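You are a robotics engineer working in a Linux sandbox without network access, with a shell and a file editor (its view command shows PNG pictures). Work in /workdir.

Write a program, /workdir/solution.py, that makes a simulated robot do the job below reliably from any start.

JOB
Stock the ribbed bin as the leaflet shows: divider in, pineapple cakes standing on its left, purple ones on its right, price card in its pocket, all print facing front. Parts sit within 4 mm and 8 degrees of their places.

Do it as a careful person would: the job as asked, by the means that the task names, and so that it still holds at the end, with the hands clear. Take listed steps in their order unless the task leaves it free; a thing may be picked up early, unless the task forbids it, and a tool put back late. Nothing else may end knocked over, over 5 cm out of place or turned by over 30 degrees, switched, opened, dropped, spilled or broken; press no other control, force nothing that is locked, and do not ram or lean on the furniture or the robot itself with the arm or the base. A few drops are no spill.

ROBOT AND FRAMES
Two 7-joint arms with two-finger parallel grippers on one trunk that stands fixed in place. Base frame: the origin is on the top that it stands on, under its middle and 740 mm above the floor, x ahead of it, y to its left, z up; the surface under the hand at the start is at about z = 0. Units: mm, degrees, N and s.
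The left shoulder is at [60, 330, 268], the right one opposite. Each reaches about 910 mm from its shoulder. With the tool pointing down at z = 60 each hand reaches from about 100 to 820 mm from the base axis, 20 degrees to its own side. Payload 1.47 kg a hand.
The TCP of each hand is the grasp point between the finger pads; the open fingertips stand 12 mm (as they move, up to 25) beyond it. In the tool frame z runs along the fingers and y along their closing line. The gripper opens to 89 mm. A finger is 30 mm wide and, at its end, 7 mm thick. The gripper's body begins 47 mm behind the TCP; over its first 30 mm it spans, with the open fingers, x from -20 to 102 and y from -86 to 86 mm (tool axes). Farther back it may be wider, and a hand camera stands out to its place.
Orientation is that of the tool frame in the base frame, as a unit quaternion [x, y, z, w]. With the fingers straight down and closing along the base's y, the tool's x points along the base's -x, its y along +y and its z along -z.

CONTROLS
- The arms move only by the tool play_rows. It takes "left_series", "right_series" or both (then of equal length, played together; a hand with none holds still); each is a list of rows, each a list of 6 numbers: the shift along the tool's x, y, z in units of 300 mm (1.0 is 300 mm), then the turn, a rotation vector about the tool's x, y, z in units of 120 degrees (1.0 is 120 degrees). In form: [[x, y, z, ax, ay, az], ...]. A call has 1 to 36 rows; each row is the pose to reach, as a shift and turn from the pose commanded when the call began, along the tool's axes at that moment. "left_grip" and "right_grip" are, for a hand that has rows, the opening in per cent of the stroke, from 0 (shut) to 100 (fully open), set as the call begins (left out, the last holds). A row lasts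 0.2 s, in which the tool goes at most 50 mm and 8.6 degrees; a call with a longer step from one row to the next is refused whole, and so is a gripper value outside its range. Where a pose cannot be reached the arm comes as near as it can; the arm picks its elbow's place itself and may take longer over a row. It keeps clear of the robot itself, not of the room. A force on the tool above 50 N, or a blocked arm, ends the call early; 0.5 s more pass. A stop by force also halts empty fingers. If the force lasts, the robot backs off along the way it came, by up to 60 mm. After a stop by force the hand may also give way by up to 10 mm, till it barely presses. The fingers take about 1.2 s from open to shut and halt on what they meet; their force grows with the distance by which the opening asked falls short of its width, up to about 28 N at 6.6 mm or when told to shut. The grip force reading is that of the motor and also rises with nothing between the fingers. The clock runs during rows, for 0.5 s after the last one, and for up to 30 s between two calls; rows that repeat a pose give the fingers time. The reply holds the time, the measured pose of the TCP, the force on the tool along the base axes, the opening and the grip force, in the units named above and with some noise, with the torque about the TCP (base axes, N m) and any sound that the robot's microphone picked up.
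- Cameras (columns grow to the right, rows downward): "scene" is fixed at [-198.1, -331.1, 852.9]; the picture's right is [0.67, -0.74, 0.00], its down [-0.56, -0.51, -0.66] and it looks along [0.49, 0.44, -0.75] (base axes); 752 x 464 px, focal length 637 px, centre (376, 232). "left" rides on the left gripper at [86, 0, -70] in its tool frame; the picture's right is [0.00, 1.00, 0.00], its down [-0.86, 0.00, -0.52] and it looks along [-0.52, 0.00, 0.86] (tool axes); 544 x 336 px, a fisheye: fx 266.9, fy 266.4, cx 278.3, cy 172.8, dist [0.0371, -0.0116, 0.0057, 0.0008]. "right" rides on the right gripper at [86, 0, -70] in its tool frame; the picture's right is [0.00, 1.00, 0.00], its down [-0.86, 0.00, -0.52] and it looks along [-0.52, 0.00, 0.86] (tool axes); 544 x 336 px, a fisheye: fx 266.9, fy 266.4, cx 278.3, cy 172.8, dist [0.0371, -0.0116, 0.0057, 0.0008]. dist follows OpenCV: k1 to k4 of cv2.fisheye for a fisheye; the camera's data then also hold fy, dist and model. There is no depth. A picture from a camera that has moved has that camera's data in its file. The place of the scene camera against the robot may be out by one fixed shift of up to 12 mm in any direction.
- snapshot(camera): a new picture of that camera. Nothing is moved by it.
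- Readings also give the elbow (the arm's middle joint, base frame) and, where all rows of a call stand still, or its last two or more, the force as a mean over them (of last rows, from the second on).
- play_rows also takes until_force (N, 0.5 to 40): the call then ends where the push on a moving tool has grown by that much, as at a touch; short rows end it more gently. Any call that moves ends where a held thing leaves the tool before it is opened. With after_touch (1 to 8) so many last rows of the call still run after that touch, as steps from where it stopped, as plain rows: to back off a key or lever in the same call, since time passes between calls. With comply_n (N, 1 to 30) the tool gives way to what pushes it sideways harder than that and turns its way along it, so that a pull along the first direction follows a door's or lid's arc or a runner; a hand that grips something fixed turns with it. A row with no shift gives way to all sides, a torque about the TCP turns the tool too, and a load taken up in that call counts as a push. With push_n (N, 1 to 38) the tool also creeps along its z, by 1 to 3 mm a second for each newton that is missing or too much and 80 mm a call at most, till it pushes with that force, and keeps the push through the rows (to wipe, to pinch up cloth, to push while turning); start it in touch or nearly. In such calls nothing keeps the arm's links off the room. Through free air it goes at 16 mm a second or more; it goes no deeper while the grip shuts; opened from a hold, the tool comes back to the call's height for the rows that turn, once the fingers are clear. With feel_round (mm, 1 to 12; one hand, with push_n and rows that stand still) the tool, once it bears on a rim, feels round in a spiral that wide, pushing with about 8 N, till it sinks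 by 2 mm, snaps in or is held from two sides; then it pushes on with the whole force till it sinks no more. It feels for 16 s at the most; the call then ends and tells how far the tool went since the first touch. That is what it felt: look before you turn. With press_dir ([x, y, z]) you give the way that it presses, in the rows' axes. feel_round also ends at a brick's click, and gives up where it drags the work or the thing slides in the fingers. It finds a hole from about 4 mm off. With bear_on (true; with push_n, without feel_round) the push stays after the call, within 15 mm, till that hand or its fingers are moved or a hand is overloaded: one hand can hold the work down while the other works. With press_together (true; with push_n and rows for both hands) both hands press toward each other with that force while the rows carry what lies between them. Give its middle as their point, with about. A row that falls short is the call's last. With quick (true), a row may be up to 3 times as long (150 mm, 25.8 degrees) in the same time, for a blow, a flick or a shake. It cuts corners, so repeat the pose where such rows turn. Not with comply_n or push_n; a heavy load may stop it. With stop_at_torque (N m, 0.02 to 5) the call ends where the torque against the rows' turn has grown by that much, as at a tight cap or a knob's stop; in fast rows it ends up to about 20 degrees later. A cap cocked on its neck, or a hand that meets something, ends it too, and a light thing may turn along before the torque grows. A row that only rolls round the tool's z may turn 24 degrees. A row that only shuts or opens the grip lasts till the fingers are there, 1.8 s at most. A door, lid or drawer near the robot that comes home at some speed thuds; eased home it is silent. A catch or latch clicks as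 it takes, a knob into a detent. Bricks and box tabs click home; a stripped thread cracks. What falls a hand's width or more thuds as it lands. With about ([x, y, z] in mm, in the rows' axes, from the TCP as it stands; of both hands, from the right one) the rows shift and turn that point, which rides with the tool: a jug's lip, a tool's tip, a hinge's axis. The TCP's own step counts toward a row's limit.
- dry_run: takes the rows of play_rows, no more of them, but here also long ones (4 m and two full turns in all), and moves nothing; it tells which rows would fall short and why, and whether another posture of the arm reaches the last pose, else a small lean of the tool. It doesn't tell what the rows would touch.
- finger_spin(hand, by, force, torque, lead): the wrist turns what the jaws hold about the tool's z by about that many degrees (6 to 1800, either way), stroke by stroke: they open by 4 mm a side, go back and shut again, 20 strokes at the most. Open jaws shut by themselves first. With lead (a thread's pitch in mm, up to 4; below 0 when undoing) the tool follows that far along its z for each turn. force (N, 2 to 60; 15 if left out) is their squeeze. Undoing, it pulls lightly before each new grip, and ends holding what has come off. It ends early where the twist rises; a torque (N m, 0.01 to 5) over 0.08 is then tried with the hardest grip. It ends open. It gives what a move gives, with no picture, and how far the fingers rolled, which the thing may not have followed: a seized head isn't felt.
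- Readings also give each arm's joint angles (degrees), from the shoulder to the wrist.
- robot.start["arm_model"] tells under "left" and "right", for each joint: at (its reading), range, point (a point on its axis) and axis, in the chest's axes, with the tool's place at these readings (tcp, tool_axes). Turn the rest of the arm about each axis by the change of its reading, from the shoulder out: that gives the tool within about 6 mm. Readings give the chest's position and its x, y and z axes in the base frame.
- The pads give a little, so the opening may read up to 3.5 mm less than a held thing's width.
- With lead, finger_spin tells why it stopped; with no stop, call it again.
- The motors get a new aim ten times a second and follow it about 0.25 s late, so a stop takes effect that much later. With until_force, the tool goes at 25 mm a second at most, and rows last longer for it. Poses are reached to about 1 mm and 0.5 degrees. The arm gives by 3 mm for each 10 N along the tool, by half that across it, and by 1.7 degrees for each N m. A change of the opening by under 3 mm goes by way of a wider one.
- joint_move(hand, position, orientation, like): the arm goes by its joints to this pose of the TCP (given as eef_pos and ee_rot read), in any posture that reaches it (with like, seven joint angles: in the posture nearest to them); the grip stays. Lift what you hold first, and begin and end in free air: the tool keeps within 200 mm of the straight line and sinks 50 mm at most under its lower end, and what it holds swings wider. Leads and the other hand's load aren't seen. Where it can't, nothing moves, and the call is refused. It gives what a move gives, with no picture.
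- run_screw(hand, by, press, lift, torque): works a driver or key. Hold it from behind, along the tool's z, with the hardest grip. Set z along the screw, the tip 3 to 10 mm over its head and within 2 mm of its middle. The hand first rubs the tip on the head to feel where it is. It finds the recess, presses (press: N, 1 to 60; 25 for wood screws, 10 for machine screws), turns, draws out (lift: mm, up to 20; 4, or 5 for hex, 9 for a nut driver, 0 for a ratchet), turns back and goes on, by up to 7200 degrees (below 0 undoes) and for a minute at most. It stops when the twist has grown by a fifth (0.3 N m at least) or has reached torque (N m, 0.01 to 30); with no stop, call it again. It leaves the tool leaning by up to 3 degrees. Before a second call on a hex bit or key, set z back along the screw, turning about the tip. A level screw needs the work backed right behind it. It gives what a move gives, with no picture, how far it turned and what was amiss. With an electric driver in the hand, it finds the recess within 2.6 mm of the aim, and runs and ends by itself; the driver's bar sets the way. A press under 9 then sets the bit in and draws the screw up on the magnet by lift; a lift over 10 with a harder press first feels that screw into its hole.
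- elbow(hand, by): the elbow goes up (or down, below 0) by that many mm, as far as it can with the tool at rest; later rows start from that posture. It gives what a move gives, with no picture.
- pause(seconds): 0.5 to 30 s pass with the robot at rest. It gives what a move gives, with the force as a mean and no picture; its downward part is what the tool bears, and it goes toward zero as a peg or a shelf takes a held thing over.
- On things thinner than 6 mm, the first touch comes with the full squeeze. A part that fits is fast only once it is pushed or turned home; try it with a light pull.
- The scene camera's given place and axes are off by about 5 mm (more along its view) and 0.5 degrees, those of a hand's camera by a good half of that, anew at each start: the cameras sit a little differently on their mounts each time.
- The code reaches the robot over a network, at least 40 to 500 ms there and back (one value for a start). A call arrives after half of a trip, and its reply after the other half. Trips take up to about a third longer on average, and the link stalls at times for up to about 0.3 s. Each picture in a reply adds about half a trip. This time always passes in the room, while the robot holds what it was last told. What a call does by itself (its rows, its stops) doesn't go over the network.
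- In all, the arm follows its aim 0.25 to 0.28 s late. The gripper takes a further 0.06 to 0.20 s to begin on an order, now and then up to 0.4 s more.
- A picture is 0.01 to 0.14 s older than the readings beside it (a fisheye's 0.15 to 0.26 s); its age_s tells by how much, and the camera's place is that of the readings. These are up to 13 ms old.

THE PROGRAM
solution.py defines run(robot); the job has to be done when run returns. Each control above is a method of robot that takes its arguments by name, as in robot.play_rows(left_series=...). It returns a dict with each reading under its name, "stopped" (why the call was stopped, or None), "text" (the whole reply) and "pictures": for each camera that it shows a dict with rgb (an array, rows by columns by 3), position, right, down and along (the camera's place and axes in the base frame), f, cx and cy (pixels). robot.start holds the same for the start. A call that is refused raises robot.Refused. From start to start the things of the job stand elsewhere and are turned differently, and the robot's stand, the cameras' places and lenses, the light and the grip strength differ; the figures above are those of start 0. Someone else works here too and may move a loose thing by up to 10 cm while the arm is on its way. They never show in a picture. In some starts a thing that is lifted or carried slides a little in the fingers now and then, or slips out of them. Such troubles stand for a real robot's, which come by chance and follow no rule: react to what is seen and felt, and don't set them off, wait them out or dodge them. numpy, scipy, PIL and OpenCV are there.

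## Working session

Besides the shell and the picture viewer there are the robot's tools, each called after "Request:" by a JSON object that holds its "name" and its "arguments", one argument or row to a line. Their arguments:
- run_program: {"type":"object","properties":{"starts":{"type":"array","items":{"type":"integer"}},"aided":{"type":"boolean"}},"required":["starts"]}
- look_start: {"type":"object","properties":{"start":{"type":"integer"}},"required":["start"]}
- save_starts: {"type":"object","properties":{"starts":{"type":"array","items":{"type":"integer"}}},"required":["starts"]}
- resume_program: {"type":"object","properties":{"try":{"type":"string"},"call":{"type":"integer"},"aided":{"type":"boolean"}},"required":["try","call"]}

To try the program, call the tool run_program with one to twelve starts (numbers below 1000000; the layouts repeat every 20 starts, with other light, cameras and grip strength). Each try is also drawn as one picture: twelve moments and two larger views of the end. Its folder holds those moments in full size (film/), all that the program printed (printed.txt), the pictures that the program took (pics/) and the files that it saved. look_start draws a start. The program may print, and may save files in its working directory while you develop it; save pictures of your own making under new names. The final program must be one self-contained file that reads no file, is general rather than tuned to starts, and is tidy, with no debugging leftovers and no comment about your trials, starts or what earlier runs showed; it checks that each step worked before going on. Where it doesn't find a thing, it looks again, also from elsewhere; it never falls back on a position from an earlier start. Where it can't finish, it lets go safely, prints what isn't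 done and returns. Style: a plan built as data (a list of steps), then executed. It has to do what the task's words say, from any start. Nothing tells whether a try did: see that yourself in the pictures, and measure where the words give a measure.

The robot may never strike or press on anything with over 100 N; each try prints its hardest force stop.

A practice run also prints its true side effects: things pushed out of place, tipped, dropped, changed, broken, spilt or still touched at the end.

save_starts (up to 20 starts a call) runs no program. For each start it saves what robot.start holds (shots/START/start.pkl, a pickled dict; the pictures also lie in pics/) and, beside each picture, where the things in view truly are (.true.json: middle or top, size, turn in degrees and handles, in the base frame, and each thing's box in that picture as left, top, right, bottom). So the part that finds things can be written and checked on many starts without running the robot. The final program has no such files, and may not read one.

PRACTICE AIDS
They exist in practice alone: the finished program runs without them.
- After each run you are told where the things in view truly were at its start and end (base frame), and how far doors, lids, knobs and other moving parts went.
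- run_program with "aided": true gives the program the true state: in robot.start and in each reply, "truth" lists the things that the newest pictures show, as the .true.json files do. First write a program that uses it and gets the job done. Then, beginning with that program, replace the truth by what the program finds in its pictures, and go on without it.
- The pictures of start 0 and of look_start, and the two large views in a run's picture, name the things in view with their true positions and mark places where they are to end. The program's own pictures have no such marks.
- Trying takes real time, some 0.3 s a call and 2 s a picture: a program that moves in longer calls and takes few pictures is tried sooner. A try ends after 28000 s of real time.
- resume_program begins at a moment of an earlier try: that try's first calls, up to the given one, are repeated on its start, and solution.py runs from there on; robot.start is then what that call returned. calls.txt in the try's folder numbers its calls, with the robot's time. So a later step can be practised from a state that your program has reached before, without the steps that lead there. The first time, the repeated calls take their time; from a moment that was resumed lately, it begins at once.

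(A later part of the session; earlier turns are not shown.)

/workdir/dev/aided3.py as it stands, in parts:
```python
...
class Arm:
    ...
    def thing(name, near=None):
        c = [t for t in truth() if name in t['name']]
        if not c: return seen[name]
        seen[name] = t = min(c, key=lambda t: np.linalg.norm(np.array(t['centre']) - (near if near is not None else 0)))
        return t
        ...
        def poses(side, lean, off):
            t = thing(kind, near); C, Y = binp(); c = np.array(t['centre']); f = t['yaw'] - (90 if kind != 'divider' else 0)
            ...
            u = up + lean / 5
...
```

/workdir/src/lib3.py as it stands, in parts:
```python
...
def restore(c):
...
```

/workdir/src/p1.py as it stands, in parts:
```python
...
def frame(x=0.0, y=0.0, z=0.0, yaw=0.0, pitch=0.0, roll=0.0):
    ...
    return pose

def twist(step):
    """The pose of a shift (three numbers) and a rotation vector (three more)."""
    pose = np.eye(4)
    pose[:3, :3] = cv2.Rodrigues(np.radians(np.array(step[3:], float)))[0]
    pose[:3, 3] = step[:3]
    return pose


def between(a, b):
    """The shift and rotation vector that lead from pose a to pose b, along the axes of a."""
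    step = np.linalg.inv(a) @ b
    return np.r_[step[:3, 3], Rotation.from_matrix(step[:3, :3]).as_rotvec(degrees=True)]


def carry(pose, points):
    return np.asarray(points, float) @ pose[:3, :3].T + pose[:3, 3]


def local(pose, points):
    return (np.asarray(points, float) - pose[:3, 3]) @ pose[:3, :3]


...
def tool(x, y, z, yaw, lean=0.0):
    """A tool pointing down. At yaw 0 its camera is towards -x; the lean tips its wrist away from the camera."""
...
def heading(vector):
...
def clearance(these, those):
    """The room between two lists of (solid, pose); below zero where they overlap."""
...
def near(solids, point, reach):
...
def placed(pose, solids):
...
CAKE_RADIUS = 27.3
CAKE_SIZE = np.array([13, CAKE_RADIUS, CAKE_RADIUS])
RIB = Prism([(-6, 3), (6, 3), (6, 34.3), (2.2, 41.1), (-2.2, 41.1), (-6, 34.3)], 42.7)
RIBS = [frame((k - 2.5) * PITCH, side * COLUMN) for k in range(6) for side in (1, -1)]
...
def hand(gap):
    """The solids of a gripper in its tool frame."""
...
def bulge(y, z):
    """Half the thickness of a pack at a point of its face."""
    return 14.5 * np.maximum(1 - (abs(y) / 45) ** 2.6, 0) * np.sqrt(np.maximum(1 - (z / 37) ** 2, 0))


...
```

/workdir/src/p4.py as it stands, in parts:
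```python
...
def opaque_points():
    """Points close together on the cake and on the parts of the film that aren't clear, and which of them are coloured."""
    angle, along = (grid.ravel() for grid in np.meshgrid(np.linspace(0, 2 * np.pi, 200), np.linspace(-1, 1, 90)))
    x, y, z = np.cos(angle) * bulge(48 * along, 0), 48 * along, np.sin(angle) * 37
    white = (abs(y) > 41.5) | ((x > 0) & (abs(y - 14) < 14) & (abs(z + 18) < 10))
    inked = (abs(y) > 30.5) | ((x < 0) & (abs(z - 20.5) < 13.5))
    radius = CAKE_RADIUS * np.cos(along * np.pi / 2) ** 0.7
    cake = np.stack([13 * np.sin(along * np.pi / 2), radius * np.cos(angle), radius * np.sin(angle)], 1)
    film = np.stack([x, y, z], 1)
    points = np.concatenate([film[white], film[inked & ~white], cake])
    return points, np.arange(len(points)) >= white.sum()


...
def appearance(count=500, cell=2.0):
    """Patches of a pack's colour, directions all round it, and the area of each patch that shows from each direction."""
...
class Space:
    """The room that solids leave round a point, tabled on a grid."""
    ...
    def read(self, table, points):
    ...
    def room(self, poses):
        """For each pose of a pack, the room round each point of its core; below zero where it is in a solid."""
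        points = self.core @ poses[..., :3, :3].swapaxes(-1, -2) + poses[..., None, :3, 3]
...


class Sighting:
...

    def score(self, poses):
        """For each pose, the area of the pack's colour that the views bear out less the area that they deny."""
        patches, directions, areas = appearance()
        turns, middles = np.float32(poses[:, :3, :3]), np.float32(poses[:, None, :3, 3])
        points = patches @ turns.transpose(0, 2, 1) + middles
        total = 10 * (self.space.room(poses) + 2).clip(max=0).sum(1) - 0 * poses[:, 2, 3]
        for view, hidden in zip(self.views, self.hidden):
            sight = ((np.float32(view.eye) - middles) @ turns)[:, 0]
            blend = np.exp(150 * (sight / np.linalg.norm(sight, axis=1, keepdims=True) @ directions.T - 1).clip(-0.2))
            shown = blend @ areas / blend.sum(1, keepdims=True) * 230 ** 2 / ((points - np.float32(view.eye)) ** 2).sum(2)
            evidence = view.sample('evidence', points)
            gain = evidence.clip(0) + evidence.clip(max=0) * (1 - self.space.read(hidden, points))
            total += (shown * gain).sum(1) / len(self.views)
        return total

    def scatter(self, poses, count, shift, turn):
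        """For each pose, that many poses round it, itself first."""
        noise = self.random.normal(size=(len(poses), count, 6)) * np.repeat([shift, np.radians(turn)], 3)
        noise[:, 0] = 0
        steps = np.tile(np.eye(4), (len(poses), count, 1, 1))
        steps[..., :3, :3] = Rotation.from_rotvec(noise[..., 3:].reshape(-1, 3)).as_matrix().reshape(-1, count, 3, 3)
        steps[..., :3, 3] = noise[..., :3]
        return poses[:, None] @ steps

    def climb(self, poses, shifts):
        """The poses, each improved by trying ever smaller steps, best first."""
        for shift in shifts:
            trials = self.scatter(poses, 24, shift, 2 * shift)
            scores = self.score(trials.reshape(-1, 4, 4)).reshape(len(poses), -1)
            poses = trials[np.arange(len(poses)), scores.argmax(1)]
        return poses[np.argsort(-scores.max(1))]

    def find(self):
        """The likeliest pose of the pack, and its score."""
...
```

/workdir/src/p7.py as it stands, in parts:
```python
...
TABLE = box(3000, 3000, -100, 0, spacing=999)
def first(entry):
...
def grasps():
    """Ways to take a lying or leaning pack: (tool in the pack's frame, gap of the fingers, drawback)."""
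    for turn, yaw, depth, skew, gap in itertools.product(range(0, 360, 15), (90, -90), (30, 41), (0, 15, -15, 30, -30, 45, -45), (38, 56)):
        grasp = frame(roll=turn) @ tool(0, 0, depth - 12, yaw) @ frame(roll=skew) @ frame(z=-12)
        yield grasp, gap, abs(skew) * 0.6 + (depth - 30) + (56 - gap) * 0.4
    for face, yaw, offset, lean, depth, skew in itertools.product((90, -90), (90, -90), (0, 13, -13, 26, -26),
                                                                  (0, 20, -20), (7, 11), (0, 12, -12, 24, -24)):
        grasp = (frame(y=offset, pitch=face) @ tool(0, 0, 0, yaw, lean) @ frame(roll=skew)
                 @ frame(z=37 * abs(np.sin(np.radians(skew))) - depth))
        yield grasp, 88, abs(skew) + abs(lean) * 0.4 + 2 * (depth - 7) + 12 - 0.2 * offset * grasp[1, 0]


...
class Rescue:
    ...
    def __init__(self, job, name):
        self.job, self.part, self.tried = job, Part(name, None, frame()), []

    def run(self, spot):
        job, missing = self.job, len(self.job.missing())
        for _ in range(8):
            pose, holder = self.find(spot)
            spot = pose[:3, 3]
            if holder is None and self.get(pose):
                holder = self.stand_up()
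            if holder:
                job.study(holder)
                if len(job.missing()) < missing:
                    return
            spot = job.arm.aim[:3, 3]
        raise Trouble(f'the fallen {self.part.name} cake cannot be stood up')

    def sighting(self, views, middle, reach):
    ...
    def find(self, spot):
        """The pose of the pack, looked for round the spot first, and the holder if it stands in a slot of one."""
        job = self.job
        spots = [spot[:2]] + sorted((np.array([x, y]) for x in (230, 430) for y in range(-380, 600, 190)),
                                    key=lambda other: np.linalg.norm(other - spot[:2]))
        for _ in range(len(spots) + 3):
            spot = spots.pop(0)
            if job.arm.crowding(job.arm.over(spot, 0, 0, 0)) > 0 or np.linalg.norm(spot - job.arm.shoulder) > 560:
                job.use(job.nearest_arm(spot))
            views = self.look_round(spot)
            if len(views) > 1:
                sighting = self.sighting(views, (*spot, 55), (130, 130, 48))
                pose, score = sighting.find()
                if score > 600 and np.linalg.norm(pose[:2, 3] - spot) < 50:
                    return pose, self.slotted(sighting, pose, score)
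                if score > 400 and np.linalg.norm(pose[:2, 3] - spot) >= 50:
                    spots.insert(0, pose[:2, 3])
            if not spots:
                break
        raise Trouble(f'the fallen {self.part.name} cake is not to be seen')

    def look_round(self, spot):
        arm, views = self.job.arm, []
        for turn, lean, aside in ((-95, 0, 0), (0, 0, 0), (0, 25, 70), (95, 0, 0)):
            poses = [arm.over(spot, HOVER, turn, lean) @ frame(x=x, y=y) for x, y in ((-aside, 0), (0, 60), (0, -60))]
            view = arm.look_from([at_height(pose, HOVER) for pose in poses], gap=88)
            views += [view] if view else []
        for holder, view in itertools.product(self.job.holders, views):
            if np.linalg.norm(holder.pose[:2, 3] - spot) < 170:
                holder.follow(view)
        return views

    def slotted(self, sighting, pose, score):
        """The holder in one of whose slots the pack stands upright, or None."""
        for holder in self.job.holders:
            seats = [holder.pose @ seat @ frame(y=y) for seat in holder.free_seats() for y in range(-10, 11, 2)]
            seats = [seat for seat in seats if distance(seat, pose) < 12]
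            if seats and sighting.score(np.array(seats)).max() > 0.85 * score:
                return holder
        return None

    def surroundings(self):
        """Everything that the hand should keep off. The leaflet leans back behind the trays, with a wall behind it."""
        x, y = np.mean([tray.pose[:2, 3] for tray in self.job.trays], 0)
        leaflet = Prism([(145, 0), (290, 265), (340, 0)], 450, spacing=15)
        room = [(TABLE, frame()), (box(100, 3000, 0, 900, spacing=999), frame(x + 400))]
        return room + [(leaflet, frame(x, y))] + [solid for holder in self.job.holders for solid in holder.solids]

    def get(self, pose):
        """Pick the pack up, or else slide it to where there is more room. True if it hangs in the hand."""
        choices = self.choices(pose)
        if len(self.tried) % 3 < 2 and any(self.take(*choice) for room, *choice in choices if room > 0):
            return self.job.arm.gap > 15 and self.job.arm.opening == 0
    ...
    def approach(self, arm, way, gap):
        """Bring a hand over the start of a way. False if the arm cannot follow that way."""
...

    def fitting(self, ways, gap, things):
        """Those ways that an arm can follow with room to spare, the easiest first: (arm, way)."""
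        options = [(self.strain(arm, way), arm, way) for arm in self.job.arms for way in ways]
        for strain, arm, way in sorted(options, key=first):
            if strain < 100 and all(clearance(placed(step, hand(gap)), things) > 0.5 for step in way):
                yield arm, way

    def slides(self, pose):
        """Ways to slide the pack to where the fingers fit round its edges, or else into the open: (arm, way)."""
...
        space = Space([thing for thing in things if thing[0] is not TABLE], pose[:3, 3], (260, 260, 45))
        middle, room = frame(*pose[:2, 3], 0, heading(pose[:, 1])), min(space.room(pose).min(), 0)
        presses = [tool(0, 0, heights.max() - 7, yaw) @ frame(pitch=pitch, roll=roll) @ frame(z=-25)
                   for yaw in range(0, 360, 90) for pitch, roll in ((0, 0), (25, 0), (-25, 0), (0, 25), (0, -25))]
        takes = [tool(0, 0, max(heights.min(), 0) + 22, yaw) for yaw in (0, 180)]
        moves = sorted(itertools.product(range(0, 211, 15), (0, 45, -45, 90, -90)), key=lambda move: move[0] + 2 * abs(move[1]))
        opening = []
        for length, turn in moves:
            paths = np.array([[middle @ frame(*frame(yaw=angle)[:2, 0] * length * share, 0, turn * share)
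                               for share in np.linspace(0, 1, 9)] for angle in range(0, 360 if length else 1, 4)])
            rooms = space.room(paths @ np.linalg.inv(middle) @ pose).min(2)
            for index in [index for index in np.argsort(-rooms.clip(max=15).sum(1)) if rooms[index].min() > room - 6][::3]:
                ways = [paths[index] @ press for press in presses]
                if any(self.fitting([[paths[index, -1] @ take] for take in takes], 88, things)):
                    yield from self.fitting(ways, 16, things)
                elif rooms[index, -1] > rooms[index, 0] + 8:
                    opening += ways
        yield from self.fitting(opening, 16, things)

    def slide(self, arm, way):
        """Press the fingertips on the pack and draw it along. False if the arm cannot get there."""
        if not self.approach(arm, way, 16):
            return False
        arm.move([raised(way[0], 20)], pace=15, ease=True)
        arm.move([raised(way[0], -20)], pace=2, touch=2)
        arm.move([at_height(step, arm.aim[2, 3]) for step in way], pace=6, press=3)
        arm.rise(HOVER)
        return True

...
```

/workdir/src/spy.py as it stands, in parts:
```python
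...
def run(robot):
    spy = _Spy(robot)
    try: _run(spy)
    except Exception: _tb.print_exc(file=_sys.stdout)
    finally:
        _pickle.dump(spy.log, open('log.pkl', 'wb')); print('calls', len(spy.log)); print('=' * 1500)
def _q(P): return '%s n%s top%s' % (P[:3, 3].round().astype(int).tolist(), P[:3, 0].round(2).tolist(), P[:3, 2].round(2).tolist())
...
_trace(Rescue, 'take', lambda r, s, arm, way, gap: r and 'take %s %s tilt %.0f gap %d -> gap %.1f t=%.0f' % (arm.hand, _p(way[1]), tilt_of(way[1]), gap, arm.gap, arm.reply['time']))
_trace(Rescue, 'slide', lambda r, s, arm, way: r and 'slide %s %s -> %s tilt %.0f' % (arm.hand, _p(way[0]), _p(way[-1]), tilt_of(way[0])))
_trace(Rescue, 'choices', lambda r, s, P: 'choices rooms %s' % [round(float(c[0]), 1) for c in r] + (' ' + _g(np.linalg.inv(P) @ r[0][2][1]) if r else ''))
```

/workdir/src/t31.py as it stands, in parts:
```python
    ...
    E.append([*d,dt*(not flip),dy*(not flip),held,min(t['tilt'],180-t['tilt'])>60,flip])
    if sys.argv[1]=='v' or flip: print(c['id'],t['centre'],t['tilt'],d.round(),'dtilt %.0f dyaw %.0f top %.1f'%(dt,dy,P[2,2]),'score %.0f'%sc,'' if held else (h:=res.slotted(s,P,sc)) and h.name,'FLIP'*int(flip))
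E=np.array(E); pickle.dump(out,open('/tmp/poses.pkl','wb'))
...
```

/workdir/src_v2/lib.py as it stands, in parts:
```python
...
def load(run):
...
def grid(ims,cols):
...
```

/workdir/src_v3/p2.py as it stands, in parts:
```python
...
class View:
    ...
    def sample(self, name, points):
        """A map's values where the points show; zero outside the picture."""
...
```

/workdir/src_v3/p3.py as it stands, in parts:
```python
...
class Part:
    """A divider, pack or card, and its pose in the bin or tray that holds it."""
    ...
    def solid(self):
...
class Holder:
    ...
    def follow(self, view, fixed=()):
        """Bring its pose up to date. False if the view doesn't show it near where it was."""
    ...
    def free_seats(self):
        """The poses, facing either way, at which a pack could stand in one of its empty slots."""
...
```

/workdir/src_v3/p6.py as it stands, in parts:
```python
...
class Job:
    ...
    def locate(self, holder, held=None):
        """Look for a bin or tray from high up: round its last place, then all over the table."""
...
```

View /workdir/v/a.png

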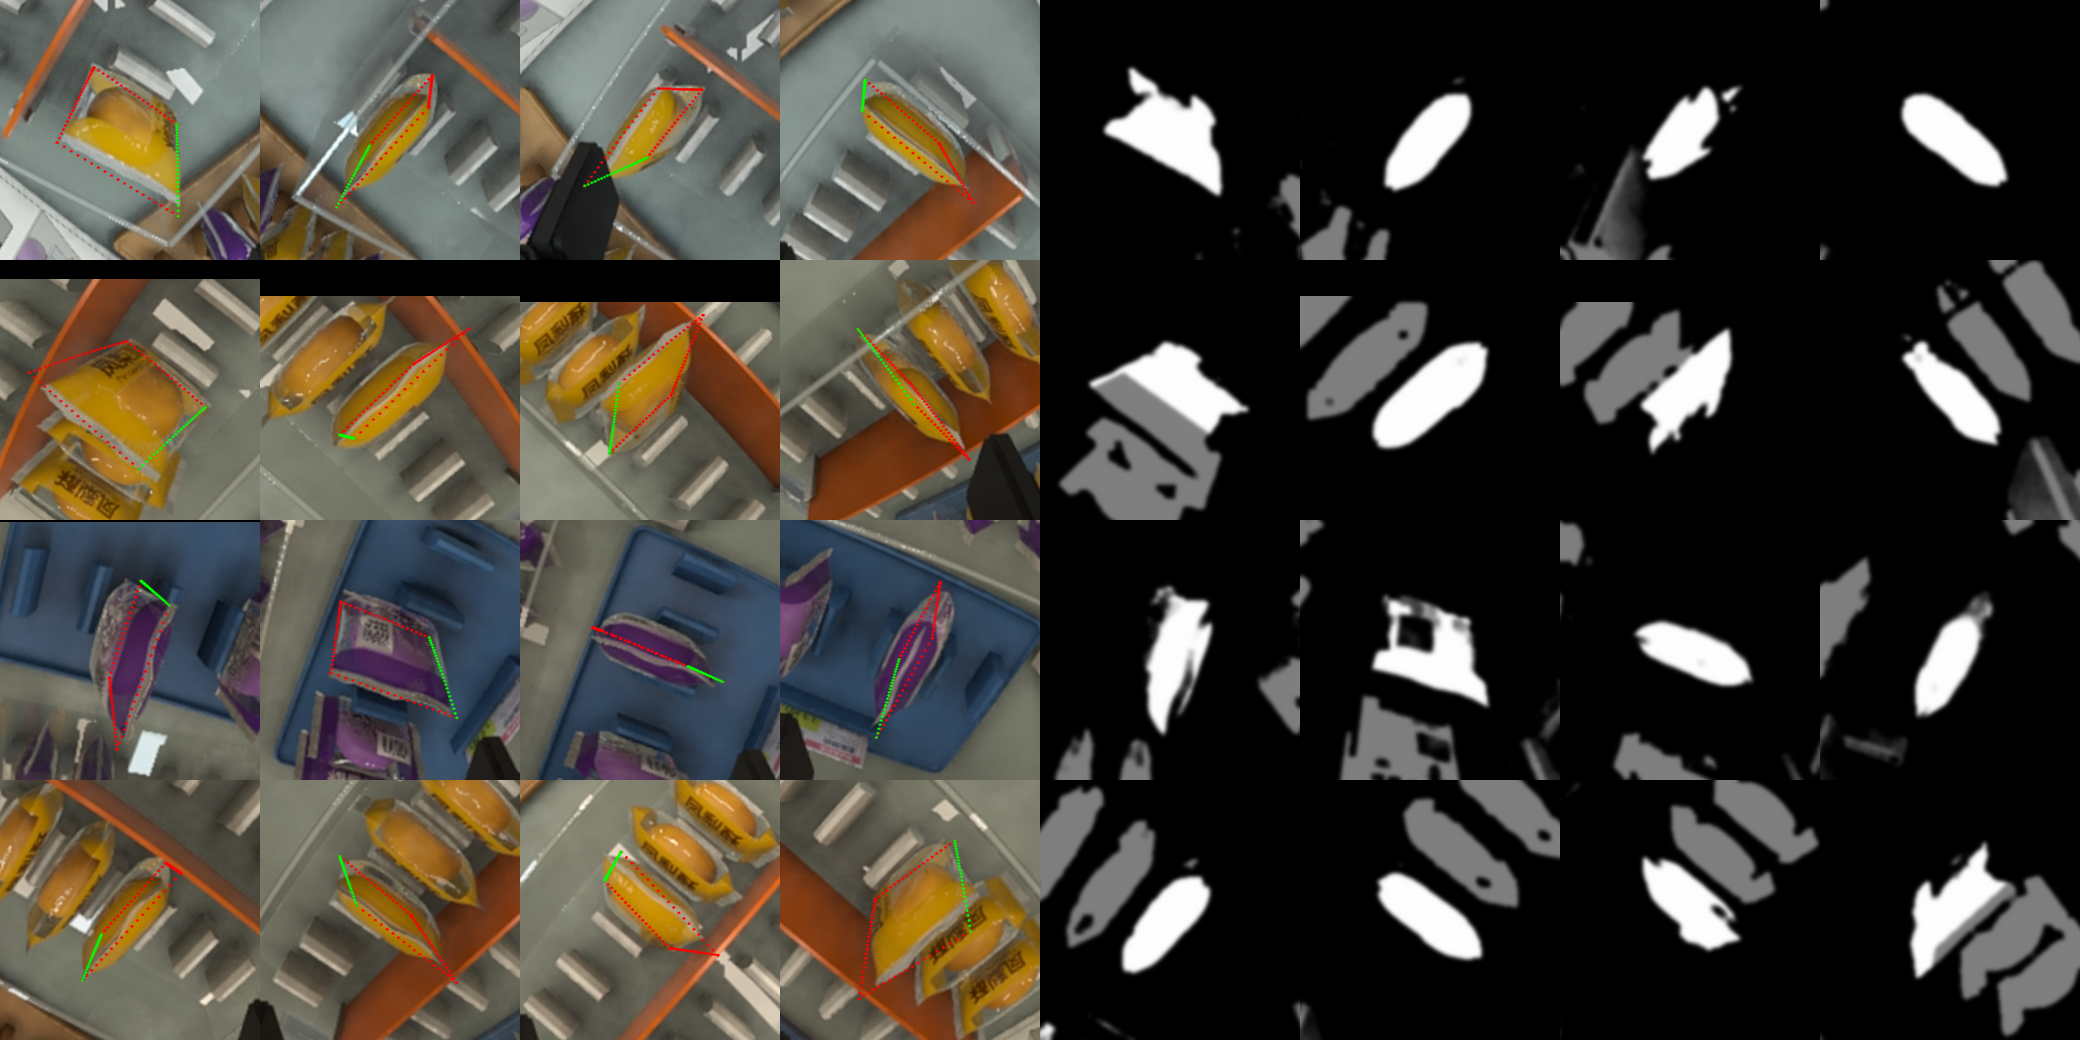

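```bash
cd /workdir/src; cat > t36.py <<'E'
exec(open('/workdir/src/lib3.py').read())
from scipy.optimize import minimize
C=pickle.load(open('/workdir/src/set.pkl','rb')); PP=pickle.load(open('/tmp/poses.pkl','rb')); S=[]
def pinned(s,poses,shifts):
    for sh in shifts:
        tr=s.scatter(poses,24,0.3,sh); 
        sc=s.score(tr.reshape(-1,4,4)).reshape(len(poses),-1)-40*(np.linalg.norm(tr[...,:3,3]-s.c,axis=-1)-1).clip(0)**2; poses=tr[np.arange(len(poses)),sc.argmax(1)]
    return poses[np.argsort(-sc.max(1))]
for c in C:
    if c['id'] in ('023_start513:6','022_start410:4'): continue
    job,res,V=restore(c); s=res.sighting(V,*c['args'][:2]); P=PP[c['id']].copy(); P[:3,3]=s.c=c['t']['centre']
    Q=np.array([P@frame(yaw=a,roll=r) for a in (0,180) for r in (90,-90)]) if c['id'] in '022_start411:0 021_start413:0 022_start413:9 021_start413:2'.split() else P[None]
    s.P=pinned(s,Q,np.geomspace(4,1,8))[:1]; s.w=3 if len(Q)>1 else 1; S.append(s)
names='T L p q sag e w z0 z1 R h c'.split(); x0=np.array([14.5,45,2.6,2,0,30.5,41.5,7,34,27.3,13,.7]); st=np.array([1,1.5,.5,.3,1.5,1,1,2,1.5,.7,1,.12])
def model(x):
    T,L,p,q,sag,e,w,z0,z1,R,h,c=x
    angle, along = (grid.ravel() for grid in np.meshgrid(np.linspace(0, 2 * np.pi, 200), np.linspace(-1, 1, 90)))
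    y=48*along; b=np.maximum(1-(abs(y)/L)**p,0); r=(abs(np.cos(angle))**q+abs(np.sin(angle))**q)**(-1/q)
    x,z=np.cos(angle)*r*T*b,np.sin(angle)*r*(37-sag*b)
    white = (abs(y) > w) | ((x > 0) & (abs(y - 14) < 14) & (abs(z + 18) < 10))
    inked = (abs(y) > e) | ((x < 0) & (z>z0)&(z<z1))
    radius = R * abs(np.cos(along * np.pi / 2)) ** c
    cake = np.stack([h * np.sin(along * np.pi / 2), radius * np.cos(angle), radius * np.sin(angle)], 1)
    film = np.stack([x, y, z], 1)
    points = np.concatenate([film[white], film[inked & ~white], cake])
    return points, np.arange(len(points)) >= white.sum()
def f(x):
    global opaque_points
    opaque_points=lambda: model(x); appearance.cache_clear()
    return sum(s.w*s.score(s.P)[0] for s in S)/sum(s.w for s in S)
x=x0.copy(); best=f(x); print(best,flush=True)
for it in range(4):
    for k in range(len(x)):
        for sg in (1,-1):
            moved=False
            for _ in range(3):
                y=x.copy(); y[k]+=sg*st[k]; v=f(y)
                if v>best+.5: x,best,moved=y,v,True
                else: break
            if moved: break
    f(x)
    for s in S: s.P=pinned(s,s.P,np.geomspace(2,.7,5))
    best=f(x); print(it,round(best),dict(zip(names,x.round(2).tolist())),flush=True)
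E
timeout 570 python t36.py
```

```text
2408.934319167383
0 2569 {'T': 14.5, 'L': 42.0, 'p': 3.6, 'q': 2.0, 'sag': 1.5, 'e': 28.5, 'w': 41.5, 'z0': 5.0, 'z1': 34.0, 'R': 28.0, 'h': 13.0, 'c': 0.58}
1 2574 {'T': 14.5, 'L': 42.0, 'p': 3.6, 'q': 2.0, 'sag': 1.5, 'e': 28.5, 'w': 41.5, 'z0': 5.0, 'z1': 34.0, 'R': 28.0, 'h': 13.0, 'c': 0.58}
2 2576 {'T': 14.5, 'L': 42.0, 'p': 3.6, 'q': 2.0, 'sag': 1.5, 'e': 28.5, 'w': 41.5, 'z0': 5.0, 'z1': 34.0, 'R': 28.0, 'h': 13.0, 'c': 0.58}
3 2577 {'T': 14.5, 'L': 42.0, 'p': 3.6, 'q': 2.0, 'sag': 1.5, 'e': 28.5, 'w': 41.5, 'z0': 5.0, 'z1': 34.0, 'R': 28.0, 'h': 13.0, 'c': 0.58}
```

```bash
cd /workdir/src; sed -i 's|(abs(y) / 45) \*\* 2.6|(abs(y) / 42) ** 3.6|' p1.py; python - <<'E'
s=open('p4.py').read()
s=s.replace("48 * along, np.sin(angle) * 37","48 * along, np.sin(angle) * 36")
s=s.replace("(abs(y) > 30.5) | ((x < 0) & (abs(z - 20.5) < 13.5))","(abs(y) > 28.5) | ((x < 0) & (z > 5) & (z < 34))")
s=s.replace("radius = CAKE_RADIUS * np.cos(along * np.pi / 2) ** 0.7","radius = 28 * np.cos(along * np.pi / 2) ** 0.58")
open('p4.py','w').write(s)
E
export OMP_NUM_THREADS=1 OPENBLAS_NUM_THREADS=1; (python t31.py v > /tmp/a.txt &  python t31.py q '- 0 * poses=>- 8 * poses' > /tmp/b.txt; wait); cat /tmp/a.txt /tmp/b.txt
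```

```text
022_start410:0 [330.0, 39.0, 52.0] 62 [ 0. -1.  2.] dtilt 1 dyaw -0 top 0.9 score 3630 None 
022_start410:2 [275.0, 272.0, 22.0] 18 [-0. -0.  1.] dtilt 1 dyaw -0 top 0.0 score 3854 None 
022_start410:3 [307.0, 10.0, 263.0] 61 [-1.  2.  0.] dtilt 1 dyaw -1 top 0.9 score 3680  
022_start410:4 [250.0, -96.0, 48.0] 114 [ 0. -1. -1.] dtilt -44 dyaw -177 top 0.9 score 2739 None FLIP
022_start410:5 [244.0, -94.0, 49.0] 93 [-1. -1.  1.] dtilt -1 dyaw -0 top 1.0 score 2331 None 
022_start410:6 [322.0, 14.0, 255.0] 161 [-0.  0.  1.] dtilt 2 dyaw -0 top 0.3 score 3046  
022_start410:7 [288.0, 244.0, 15.0] 180 [0. 0. 1.] dtilt -7 dyaw 1 top -0.1 score 2073 None 
022_start410:9 [268.0, 241.0, 15.0] 180 [-0. -1. -2.] dtilt -3 dyaw 1 top -0.1 score 2694 None 
022_start411:0 [314.0, 122.0, 51.0] 78 [1. 0. 7.] dtilt -1 dyaw 0 top 0.0 score 1658 None 
022_start412:0 [336.0, 329.0, 45.0] 94 [ 1. -0.  2.] dtilt 2 dyaw 0 top 1.0 score 2157 brown tray 
022_start412:1 [311.0, 265.0, 34.0] 146 [ 0. -1. -1.] dtilt 0 dyaw 0 top 0.4 score 2933 None 
022_start413:0 [409.0, 128.0, 45.0] 72 [-0. -1.  2.] dtilt 1 dyaw 1 top 0.9 score 2978 None 
022_start413:1 [323.0, -7.0, 257.0] 21 [-1.  0.  2.] dtilt 0 dyaw 1 top 0.4 score 4359  
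022_start413:3 [324.0, 118.0, 20.0] 11 [ 0. -1. -0.] dtilt 0 dyaw -1 top -0.2 score 4086 None 
022_start413:4 [293.0, -13.0, 265.0] 70 [-1. -1.  1.] dtilt -2 dyaw 1 top 0.9 score 3367  
022_start413:5 [289.0, 219.0, 45.0] 94 [-3. -0.  1.] dtilt -5 dyaw -1 top 1.0 score 1649 None 
022_start413:6 [320.0, -21.0, 252.0] 21 [-0. -0.  1.] dtilt 2 dyaw 0 top 0.4 score 4422  
022_start413:7 [386.0, -210.0, 48.0] 90 [-2.  1.  3.] dtilt -3 dyaw -1 top 1.0 score 1968 None 
022_start413:8 [321.0, 18.0, 252.0] 23 [2. 3. 2.] dtilt 1 dyaw 1 top 0.4 score 4327  
022_start413:9 [425.0, -224.0, 55.0] 102 [-2. -1.  0.] dtilt -5 dyaw 0 top 0.0 score 1491 None 
022_start413:10 [322.0, 12.0, 256.0] 161 [-0.  1.  1.] dtilt 2 dyaw -1 top -0.1 score 4353  
022_start413:11 [337.0, -101.0, 52.0] 64 [-0.  0.  2.] dtilt 2 dyaw -0 top 0.9 score 2177 None 
023_start513:0 [428.0, -245.0, 45.0] 93 [-2.  1.  2.] dtilt -3 dyaw 0 top 1.0 score 1923 None 
023_start513:6 [445.0, -250.0, 45.0] 90 [-6.  2.  5.] dtilt -11 dyaw 0 top 1.0 score 1324 None 
023_start515:0 [247.0, -42.0, 45.0] 90 [-0. -1.  0.] dtilt -0 dyaw 0 top 1.0 score 1959 blue tray 
023_start516:0 [379.0, 384.0, 45.0] 90 [ 0. -0.  4.] dtilt 2 dyaw -0 top 1.0 score 2229 brown tray 
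023_start519:0 [379.0, -242.0, 45.0] 90 [-3.  1.  2.] dtilt -5 dyaw -1 top 1.0 score 1729 blue tray 
021_start410:0 [258.0, -66.0, 25.0] 27 [ 0. -1.  0.] dtilt 3 dyaw 1 top 0.5 score 3702 None 
021_start411:0 [309.0, 115.0, 105.0] 88 [-0. -0.  0.] dtilt -2 dyaw -3 top 0.7 score 3412 None 
021_start411:1 [320.0, -11.0, 256.0] 20 [ 1. -1.  2.] dtilt -1 dyaw -0 top 0.2 score 4365  
021_start411:2 [286.0, 273.0, 45.0] 93 [ 0. -0.  3.] dtilt 1 dyaw 1 top 1.0 score 2316 brown tray 
021_start412:0 [303.0, 250.0, 25.0] 152 [ 0.  0. -1.] dtilt 2 dyaw -0 top 0.4 score 2478 None 
021_start413:0 [370.0, 5.0, 54.0] 73 [ 1. -7. -3.] dtilt 7 dyaw 0 top 0.2 score 1931 None 
021_start413:2 [366.0, 4.0, 51.0] 78 [ 3. -6. 14.] dtilt -2 dyaw -95 top -0.9 score 1591 None FLIP
[] held 8 mean z 1.1 rms [1.1 1.4 1.3 1.3 0.7] max [2. 3. 2. 2. 1.] flips 0.0
[] lying 7 mean z -0.4 rms [0.2 0.7 0.9 3.4 0.8] max [0. 1. 2. 7. 1.] flips 0.0
[] edge-on 19 mean z 2.4 rms [1.9 2.3 4.1 3.9 0.8] max [ 6.  7. 14. 11.  3.] flips 2.0
155 s
022_start410:4 [250.0, -96.0, 48.0] 114 [ 0. -2. -1.] dtilt -43 dyaw -177 top 0.9 score 2362 None FLIP
 held 8 mean z 1.1 rms [1.  1.  1.3 1.5 0.9] max [2. 2. 2. 2. 2.] flips 0.0
 lying 7 mean z -1.5 rms [0.3 1.  1.7 3.3 0.6] max [1. 2. 3. 6. 1.] flips 0.0
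 edge-on 19 mean z 0.6 rms [1.9 1.6 1.7 3.8 0.8] max [ 6.  6.  4. 11.  3.] flips 1.0
154 s
```

```bash
cd /workdir/src; python - <<'E'
s=open('p1.py').read()
a=s.index('def twist(step):'); b=s.index('def between')
s=s[:a]+'''def twist(steps):
    """The pose of a shift (three numbers) and a rotation vector (three more), or an array of such poses."""
    steps = np.array(steps, float)
    poses = np.tile(np.eye(4), (*steps.shape[:-1], 1, 1))
    poses.reshape(-1, 4, 4)[:, :3, :3] = Rotation.from_rotvec(steps.reshape(-1, 6)[:, 3:], degrees=True).as_matrix()
    poses[..., :3, 3] = steps[..., :3]
    return poses


'''+s[b:]
s=s.replace('''def carry(pose, points):
    return np.asarray(points, float) @ pose[:3, :3].T + pose[:3, 3]
''','''def carry(pose, points):
    return np.asarray(points, float) @ pose[:3, :3].T + pose[:3, 3]


def carry_all(poses, points):
    return points @ poses[..., :3, :3].swapaxes(-1, -2) + poses[..., None, :3, 3]
''')
s=s.replace("CAKE_SIZE = np.array([13, CAKE_RADIUS, CAKE_RADIUS])\n","")
open('p1.py','w').write(s)

s=open('p4.py').read()
s=s.replace('''        points = self.core @ poses[..., :3, :3].swapaxes(-1, -2) + poses[..., None, :3, 3]
        return self.read(self.distances, points) - np.minimum(bulge(*self.core.T[1:]), 37 - abs(self.core[:, 2]))''',
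'''        _, y, z = self.core.T
        return self.read(self.distances, carry_all(poses, self.core)) - np.minimum(bulge(y, z), 37 - abs(z))''')
a=s.index('    def score(self'); b=s.index('    def climb')
s=s[:a]+'''    def score(self, poses):
        """For each pose, the area of colour that the views bear out less the area that they deny. Low and free is better."""
        patches, directions, areas = appearance()
        poses = np.float32(poses)
        points = carry_all(poses, patches)
        total = 10 * (self.space.room(poses) + 2).clip(max=0).sum(1) - 7 * poses[:, 2, 3]
        for view, hidden in zip(self.views, self.hidden):
            eye = np.float32(view.eye)
            sight = ((eye - poses[:, None, :3, 3]) @ poses[:, :3, :3])[:, 0]
            blend = np.exp(150 * (sight / np.linalg.norm(sight, axis=1, keepdims=True) @ directions.T - 1).clip(-0.2))
            shown = blend @ areas / blend.sum(1, keepdims=True) * 230 ** 2 / ((points - eye) ** 2).sum(2)
            evidence = view.sample('evidence', points)
            gain = evidence.clip(0) + evidence.clip(max=0) * (1 - self.space.read(hidden, points))
            total += (shown * gain).sum(1) / len(self.views)
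        return total

    def scatter(self, poses, count, shift, turn):
        """For each pose, that many poses round it, itself first."""
        noise = self.random.normal(size=(len(poses), count, 6)) * np.repeat([shift, turn], 3)
        noise[:, 0] = 0
        return poses[:, None] @ twist(noise)

'''+s[b:]
open('p4.py','w').write(s)

s=open('p7.py').read()
s=s.replace('''    for turn, yaw, depth, skew, gap in itertools.product(range(0, 360, 15), (90, -90), (30, 41), (0, 15, -15, 30, -30, 45, -45), (38, 56)):
''','''    for turn, yaw, depth, skew, gap in itertools.product(range(0, 360, 15), (90, -90), (30, 41),
                                                         (0, 15, -15, 30, -30), (38, 56)):
''')
s=s.replace('''                sighting = self.sighting(views, (*spot, 55), (130, 130, 48))
                pose, score = sighting.find()
                if score > 600 and np.linalg.norm(pose[:2, 3] - spot) < 50:
                    return pose, self.slotted(sighting, pose, score)
                if score > 400 and np.linalg.norm(pose[:2, 3] - spot) >= 50:
''','''                pose, score = self.sighting(views, (*spot, 55), (130, 130, 48)).find()
                if score > 500 and np.linalg.norm(pose[:2, 3] - spot) < 50:
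                    return pose
                if score > 300 and np.linalg.norm(pose[:2, 3] - spot) >= 50:
''')
s=s.replace('''"""The pose of the pack, looked for round the spot first, and the holder if it stands in a slot of one."""''','''"""The pose of the pack, looked for round the spot first."""''')
s=s.replace('''            pose, holder = self.find(spot)
            spot = pose[:3, 3]
''','''            pose = self.find(spot)
            holder = self.slotted(pose)
''')
a=s.index('        for holder, view in itertools.product(self.job.holders, views):'); b=s.index('    def surroundings')
s=s[:a]+'''        for holder in self.job.holders:
            if np.linalg.norm(holder.pose[:2, 3] - spot) < 170 and not self.still_there(holder, views):
                self.job.locate(holder)
                self.still_there(holder, views)
        return views

    @staticmethod
    def still_there(holder, views):
        return any([holder.follow(view) for view in views])

    def slotted(self, pose):
        """The holder in one of whose slots the pack stands upright, or None."""
        for holder in self.job.holders:
            if any((abs(between(holder.pose @ seat, pose)) < (7, 12, 7, 7, 14, 9)).all() for seat in holder.free_seats()):
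                return holder
        return None

'''+s[b:]
a=s.index('    def fitting('); b=s.index('    def slide(self')
s=s[:a]+'''    def slides(self, pose):
        """Ways to slide the pack to where the fingers fit round its edges, or else into the open: (arm, way)."""
        things, heights = near(self.surroundings(), pose[:3, 3], 450), carry(pose, opaque_points()[0])[:, 2]
        space = Space([thing for thing in things if thing[0] is not TABLE], (*pose[:2, 3], 65), (270, 270, 65))
        middle, before = frame(*pose[:2, 3], 0, heading(pose[:, 1])), space.room(pose)
        moves = np.array([(*frame(yaw=angle)[:2, 0] * length, 0, 0, 0, turn) for length in range(0, 211, 15)
                          for angle in range(0, 360 if length else 1, 5) for turn in (0, 45, -45, 90, -90)])
        paths = middle @ twist(moves[:, None] * np.linspace(0, 1, 9)[:, None])
        rooms = space.room(paths @ np.linalg.inv(middle) @ pose)
        scrape, after = (before.clip(max=1) - rooms).max((1, 2)).clip(0), rooms[:, -1].min(1).clip(max=15)
        fingers = np.concatenate([carry(where, solid.points[::2]) for solid, where in hand(88)[:4]])
        fits = space.read(space.distances, carry_all(paths[:, -1] @ tool(0, 0, max(heights.min(), 0) + 22, 0), fingers)).min(1) > 4
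        costs = np.linalg.norm(moves[:, :2], axis=1) + 2 * abs(moves[:, 5]) + 30 * scrape - 3 * after + 200 * ~fits
        presses = [tool(0, 0, heights.max() - 7, yaw) @ frame(pitch=pitch, roll=roll) @ frame(z=-25)
                   for yaw in range(0, 360, 90) for pitch, roll in ((0, 0), (25, 0), (-25, 0), (0, 25), (0, -25))]
        useful = np.flatnonzero((scrape < 6) & moves.any(1) & (fits | (after > before.min() + 6)))
        passed = list(self.slid)
        for path in paths[useful[np.argsort(costs[useful])]]:
            if all(np.linalg.norm(between(path[-1], other)) > 25 for other in passed) and len(passed) < 40:
                passed.append(path[-1])
                ways = [(self.strain(arm, path @ press), arm, path @ press) for arm in self.job.arms for press in presses]
                for strain, arm, way in sorted(ways, key=first):
                    if strain < 100 and all(clearance(placed(step, hand(16)), things) > 0.5 for step in way):
                        yield arm, way, path[-1]

'''+s[b:]
s=s.replace('''    def slide(self, arm, way):
        """Press the fingertips on the pack and draw it along. False if the arm cannot get there."""
        if not self.approach(arm, way, 16):
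            return False
''','''    def slide(self, arm, way, end):
        """Press the fingertips on the pack and draw it along. False if the arm cannot get there."""
        if not self.approach(arm, way, 16):
            return False
        self.slid.append(end)
''')
s=s.replace("or else into the open: (arm, way).","or else into the open: (arm, way, its end).")
s=s.replace("self.job, self.part, self.tried = job, Part(name, None, frame()), []","self.job, self.part = job, Part(name, None, frame())\n        self.tried, self.slid = [], []")
open('p7.py','w').write(s)
s=open('spy.py').read()
s=s.replace("lambda r, s, arm, way: r and 'slide","lambda r, s, arm, way, end: r and 'slide")
s=s.replace("print('=' * 1500)","print('=' * 10)")
open('spy.py','w').write(s)
E
sed -i 's/res.slotted(s,P,sc)/res.slotted(P)/' t31.py; cat t27.py; cat t28.py
```

```text
exec(open('/workdir/src/lib3.py').read())
for run,i in [a.split(':') for a in sys.argv[1:]]:
    c=cases(run)[int(i)]; job,res,V=restore(c); s=res.sighting(V,*c['args'][:2]); P,sc=s.find(); t=truth_of(c,job); t0=time.time()
    print(run,i,_q(P),'score %.0f'%sc)
    C=res.choices(P); t1=time.time()
    for room,arm,way,gap in C[:2]: print('   room %.1f'%room,arm.hand,gap,'tilt %.0f'%tilt_of(way[1]),_g(np.linalg.inv(P)@way[1]))
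    for arm,way in itertools.islice(res.slides(P),2): print('   slide',arm.hand,way[0][:3,3].round(),round(yaw_of(way[0])),way[-1][:3,3].round(),round(yaw_of(way[-1])),round(tilt_of(way[0])))
    print('   %.1f %.1f s'%(t1-t0,time.time()-t1))
    things=near(res.surroundings(),P[:3,3],250)
    for room,arm,way,gap in C[:1]:
        for w in way:
            print('     ',sorted([(round(clearance(placed(w,hand(gap)),[t]),1),np.ptp(t[0].corners,axis=0).round().tolist()) for t in things])[:3],round(clearance(placed(w,hand(gap)),placed(P,PACK_BODY)),1))
exec(open('/workdir/src/lib3.py').read())
ims=[]
for run,i in [a.split(':') for a in sys.argv[1:]]:
    c=cases(run)[int(i)]; job,res,V=restore(c); s=res.sighting(V,*c['args'][:2]); P,sc=s.find()
    things=near(res.surroundings(),P[:3,3],450); sp=Space(things,P[:3,3],(260,260,45))
    g=lattice((0,0,0),(220,150,0),2)[:,:,0]; Ps=np.tile(P,(*g.shape[:2],1,1)); Ps[...,:3,3]+=g
    r=sp.room(Ps).min(-1).T[::-1]; im=cv2.resize(np.dstack([np.uint8(ramp(r,-20,5)*255)]*3),None,fx=3,fy=3,interpolation=0)
    im[cv2.resize(np.uint8(r>min(sp.room(P).min(),0)-6),None,fx=3,fy=3,interpolation=0)>0,2]=0
    for so,w in things+placed(P,PACK_BODY):
        for q in carry(w,so.points)-P[:3,3]: cv2.circle(im,(int((q[0]+220)*1.5),int((150-q[1])*1.5)),1,(255,0,0),-1)
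    ims.append(im)
save(grid(ims,2))
```

```bash
cd /workdir/src; sed -i "s/print('=' \* 10)/print('=' * 2300)/" spy.py; sed -i 's/for arm,way in itertools.islice(res.slides(P),2)/for arm,way,_ in itertools.islice(res.slides(P),1)/; /things=near/,$d' t27.py; export OMP_NUM_THREADS=1 OPENBLAS_NUM_THREADS=1; (python t31.py v > /tmp/a.txt & python t27.py 022_start410:7 022_start410:9 022_start412:1 021_start410:0 021_start412:0 022_start413:11 022_start411:0 021_start413:0 022_start410:0 > /tmp/b.txt 2>&1; wait); grep 'tray\|FLIP\|rms\| 9[0-9] ' /tmp/a.txt; cat /tmp/b.txt
```

```text
022_start410:4 [250.0, -96.0, 48.0] 114 [ 0. -1. -2.] dtilt -44 dyaw -177 top 0.9 score 2407 None FLIP
022_start410:5 [244.0, -94.0, 49.0] 93 [-1. -1. -1.] dtilt -0 dyaw 0 top 1.0 score 1976 None 
022_start412:0 [336.0, 329.0, 45.0] 94 [ 0. -0.  2.] dtilt 2 dyaw -0 top 1.0 score 1831 brown tray 
022_start413:5 [289.0, 219.0, 45.0] 94 [-3.  0. -0.] dtilt -5 dyaw -1 top 1.0 score 1335 brown tray 
022_start413:7 [386.0, -210.0, 48.0] 90 [-2.  1.  2.] dtilt -3 dyaw -0 top 1.0 score 1617 None 
023_start513:0 [428.0, -245.0, 45.0] 93 [-2.  1.  2.] dtilt -3 dyaw -0 top 1.0 score 1593 blue tray 
023_start513:6 [445.0, -250.0, 45.0] 90 [-6.  2.  5.] dtilt -11 dyaw -1 top 1.0 score 979 None 
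023_start515:0 [247.0, -42.0, 45.0] 90 [-0. -1.  0.] dtilt 0 dyaw -0 top 1.0 score 1641 blue tray 
023_start516:0 [379.0, 384.0, 45.0] 90 [ 0. -0.  2.] dtilt 2 dyaw -0 top 1.0 score 1896 brown tray 
023_start519:0 [379.0, -242.0, 45.0] 90 [-2.  1.  1.] dtilt -4 dyaw -1 top 1.0 score 1408 blue tray 
021_start411:2 [286.0, 273.0, 45.0] 93 [ 0. -0.  3.] dtilt 1 dyaw -0 top 1.0 score 1983 brown tray 
[] held 8 mean z 0.9 rms [1.  0.9 1.2 1.3 0.9] max [2. 1. 2. 2. 2.] flips 0.0
[] lying 7 mean z -1.6 rms [0.3 0.9 1.6 3.1 0.6] max [1. 2. 2. 6. 1.] flips 0.0
[] edge-on 19 mean z 0.7 rms [1.8 1.7 2.  3.9 0.6] max [ 6.  7.  5. 11.  2.] flips 1.0
022_start410 7 [288, 244, 13] n[-0.0, 0.11, 0.99] top[-0.19, 0.98, -0.1] score 1970
   room -4.0 left 88 tilt 6 at[7, -13, 0] z[-1.0, -0.0, -0.0] y[0.0, 0.0, -1.0] x[-0.0, 1.0, 0.0]
   room -4.2 left 88 tilt 6 at[11, 26, 0] z[-1.0, -0.0, -0.0] y[0.0, 0.0, -1.0] x[-0.0, 1.0, 0.0]
   slide left [298. 246.  44.] -79 [271. 255.  44.] 11 25
   6.6 3.4 s
022_start410 9 [268, 239, 13] n[-0.0, 0.04, 1.0] top[-0.4, 0.92, -0.04] score 2603
   room -4.1 left 88 tilt 21 at[10, 17, 0] z[-0.94, -0.34, -0.0] y[0.0, 0.0, -1.0] x[-0.34, 0.94, 0.0]
   room -4.1 right 88 tilt 21 at[10, 17, 0] z[-0.94, -0.34, -0.0] y[0.0, 0.0, -1.0] x[-0.34, 0.94, 0.0]
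   slide left [277. 243.  43.] -66 [258. 256.  43.] -21 25
   5.0 2.8 s
022_start412 1 [311, 265, 32] n[-0.02, -0.57, 0.82] top[0.61, 0.64, 0.47] score 2707
   room -2.2 left 88 tilt 4 at[-7, -10, -3] z[-0.86, 0.31, -0.41] y[-0.38, 0.14, 0.91] x[-0.34, -0.94, 0.0]
   room -2.2 left 88 tilt 4 at[-3, -12, -2] z[-0.86, 0.31, -0.41] y[-0.38, 0.14, 0.91] x[-0.34, -0.94, 0.0]
   7.1 2.3 s
021_start410 0 [258, -67, 24] n[0.07, -0.51, -0.86] top[0.12, -0.85, 0.52] score 3540
   room -13.4 right 38 tilt 49 at[-6, -34, 20] z[0.5, 0.75, -0.43] y[-0.87, 0.43, -0.25] x[-0.0, -0.5, -0.87]
   room -13.4 right 38 tilt 49 at[-6, -34, 20] z[0.5, 0.75, -0.43] y[0.87, -0.43, 0.25] x[-0.0, 0.5, 0.87]
   slide right [258. -67.  64.] -82 [ 78. -77.  64.] -82 0
   7.9 2.4 s
021_start412 0 [303, 250, 23] n[0.03, -0.44, 0.9] top[-0.05, 0.9, 0.44] score 2311
   room -4.8 left 38 tilt 34 at[6, 0, 28] z[-0.5, -0.0, -0.87] y[0.87, 0.0, -0.5] x[-0.0, 1.0, -0.0]
   room -4.8 right 38 tilt 34 at[6, 0, 28] z[-0.5, -0.0, -0.87] y[0.87, 0.0, -0.5] x[-0.0, 1.0, -0.0]
   8.9 3.1 s
022_start413 11 [337, -100, 54] n[0.91, 0.06, -0.41] top[0.41, 0.01, 0.91] score 1795
   room -1.7 right 56 tilt 6 at[-6, 0, 39] z[0.5, 0.0, -0.87] y[0.87, 0.0, 0.5] x[-0.0, 1.0, -0.0]
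   room -1.7 left 56 tilt 6 at[-6, 0, 39] z[0.5, -0.0, -0.87] y[-0.87, 0.0, -0.5] x[-0.0, -1.0, -0.0]
   9.1 2.7 s
022_start411 0 [313, 122, 51] n[0.95, 0.2, -0.22] top[-0.21, 0.98, -0.04] score 1319
   room -1.0 left 56 tilt 21 at[0, -29, 8] z[-0.0, 0.97, -0.26] y[-1.0, 0.0, 0.0] x[-0.0, -0.26, -0.97]
   room -0.7 left 56 tilt 28 at[3, -30, 0] z[-0.26, 0.97, -0.0] y[-0.97, -0.26, 0.0] x[-0.0, -0.0, -1.0]
   5.9 2.8 s
021_start413 0 [371, -2, 50] n[0.98, 0.1, -0.16] top[-0.06, 0.97, 0.22] score 1576
   room 1.2 right 56 tilt 21 at[-6, -38, 10] z[0.5, 0.84, -0.22] y[0.87, -0.48, 0.13] x[-0.0, 0.26, 0.97]
   room 1.2 left 56 tilt 21 at[-6, -38, 10] z[0.5, 0.84, -0.22] y[-0.87, 0.48, -0.13] x[-0.0, -0.26, -0.97]
   9.2 2.8 s
022_start410 0 [330, 38, 54] n[0.88, 0.12, -0.45] top[0.45, 0.08, 0.89] score 3246
   room 6.8 left 56 tilt 3 at[-6, 0, 28] z[0.5, -0.0, -0.87] y[-0.87, 0.0, -0.5] x[-0.0, -1.0, -0.0]
   room 6.8 left 56 tilt 14 at[-6, 7, 27] z[0.5, -0.22, -0.84] y[-0.87, -0.13, -0.48] x[-0.0, -0.97, 0.26]
   0.7 2.4 s
```

```bash
cd /workdir/src; python t30.py 022_start412:1 021_start412:0 021_start410:0 022_start413:11
```

```text
022_start412 1 201 [311, 265, 32] n[-0.02, -0.57, 0.82] top[0.61, 0.64, 0.47] score 2707 ([311.0, 265.0, 34.0], 147.0, 146, [-11.0, 79.0])
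021_start412 0 173 [303, 250, 23] n[0.03, -0.44, 0.9] top[-0.05, 0.9, 0.44] score 2311 ([303.0, 250.0, 25.0], -177.0, 152, [-6.0, 56.0])
021_start410 0 93 [258, -67, 24] n[0.07, -0.51, -0.86] top[0.12, -0.85, 0.52] score 3540 ([258.0, -66.0, 25.0], -172.0, 27, [-6.0, 55.0])
022_start413 11 611 [337, -100, 54] n[0.91, 0.06, -0.41] top[0.41, 0.01, 0.91] score 1795 ([337.0, -101.0, 52.0], -86.0, 64, [13.0, 92.0])
```

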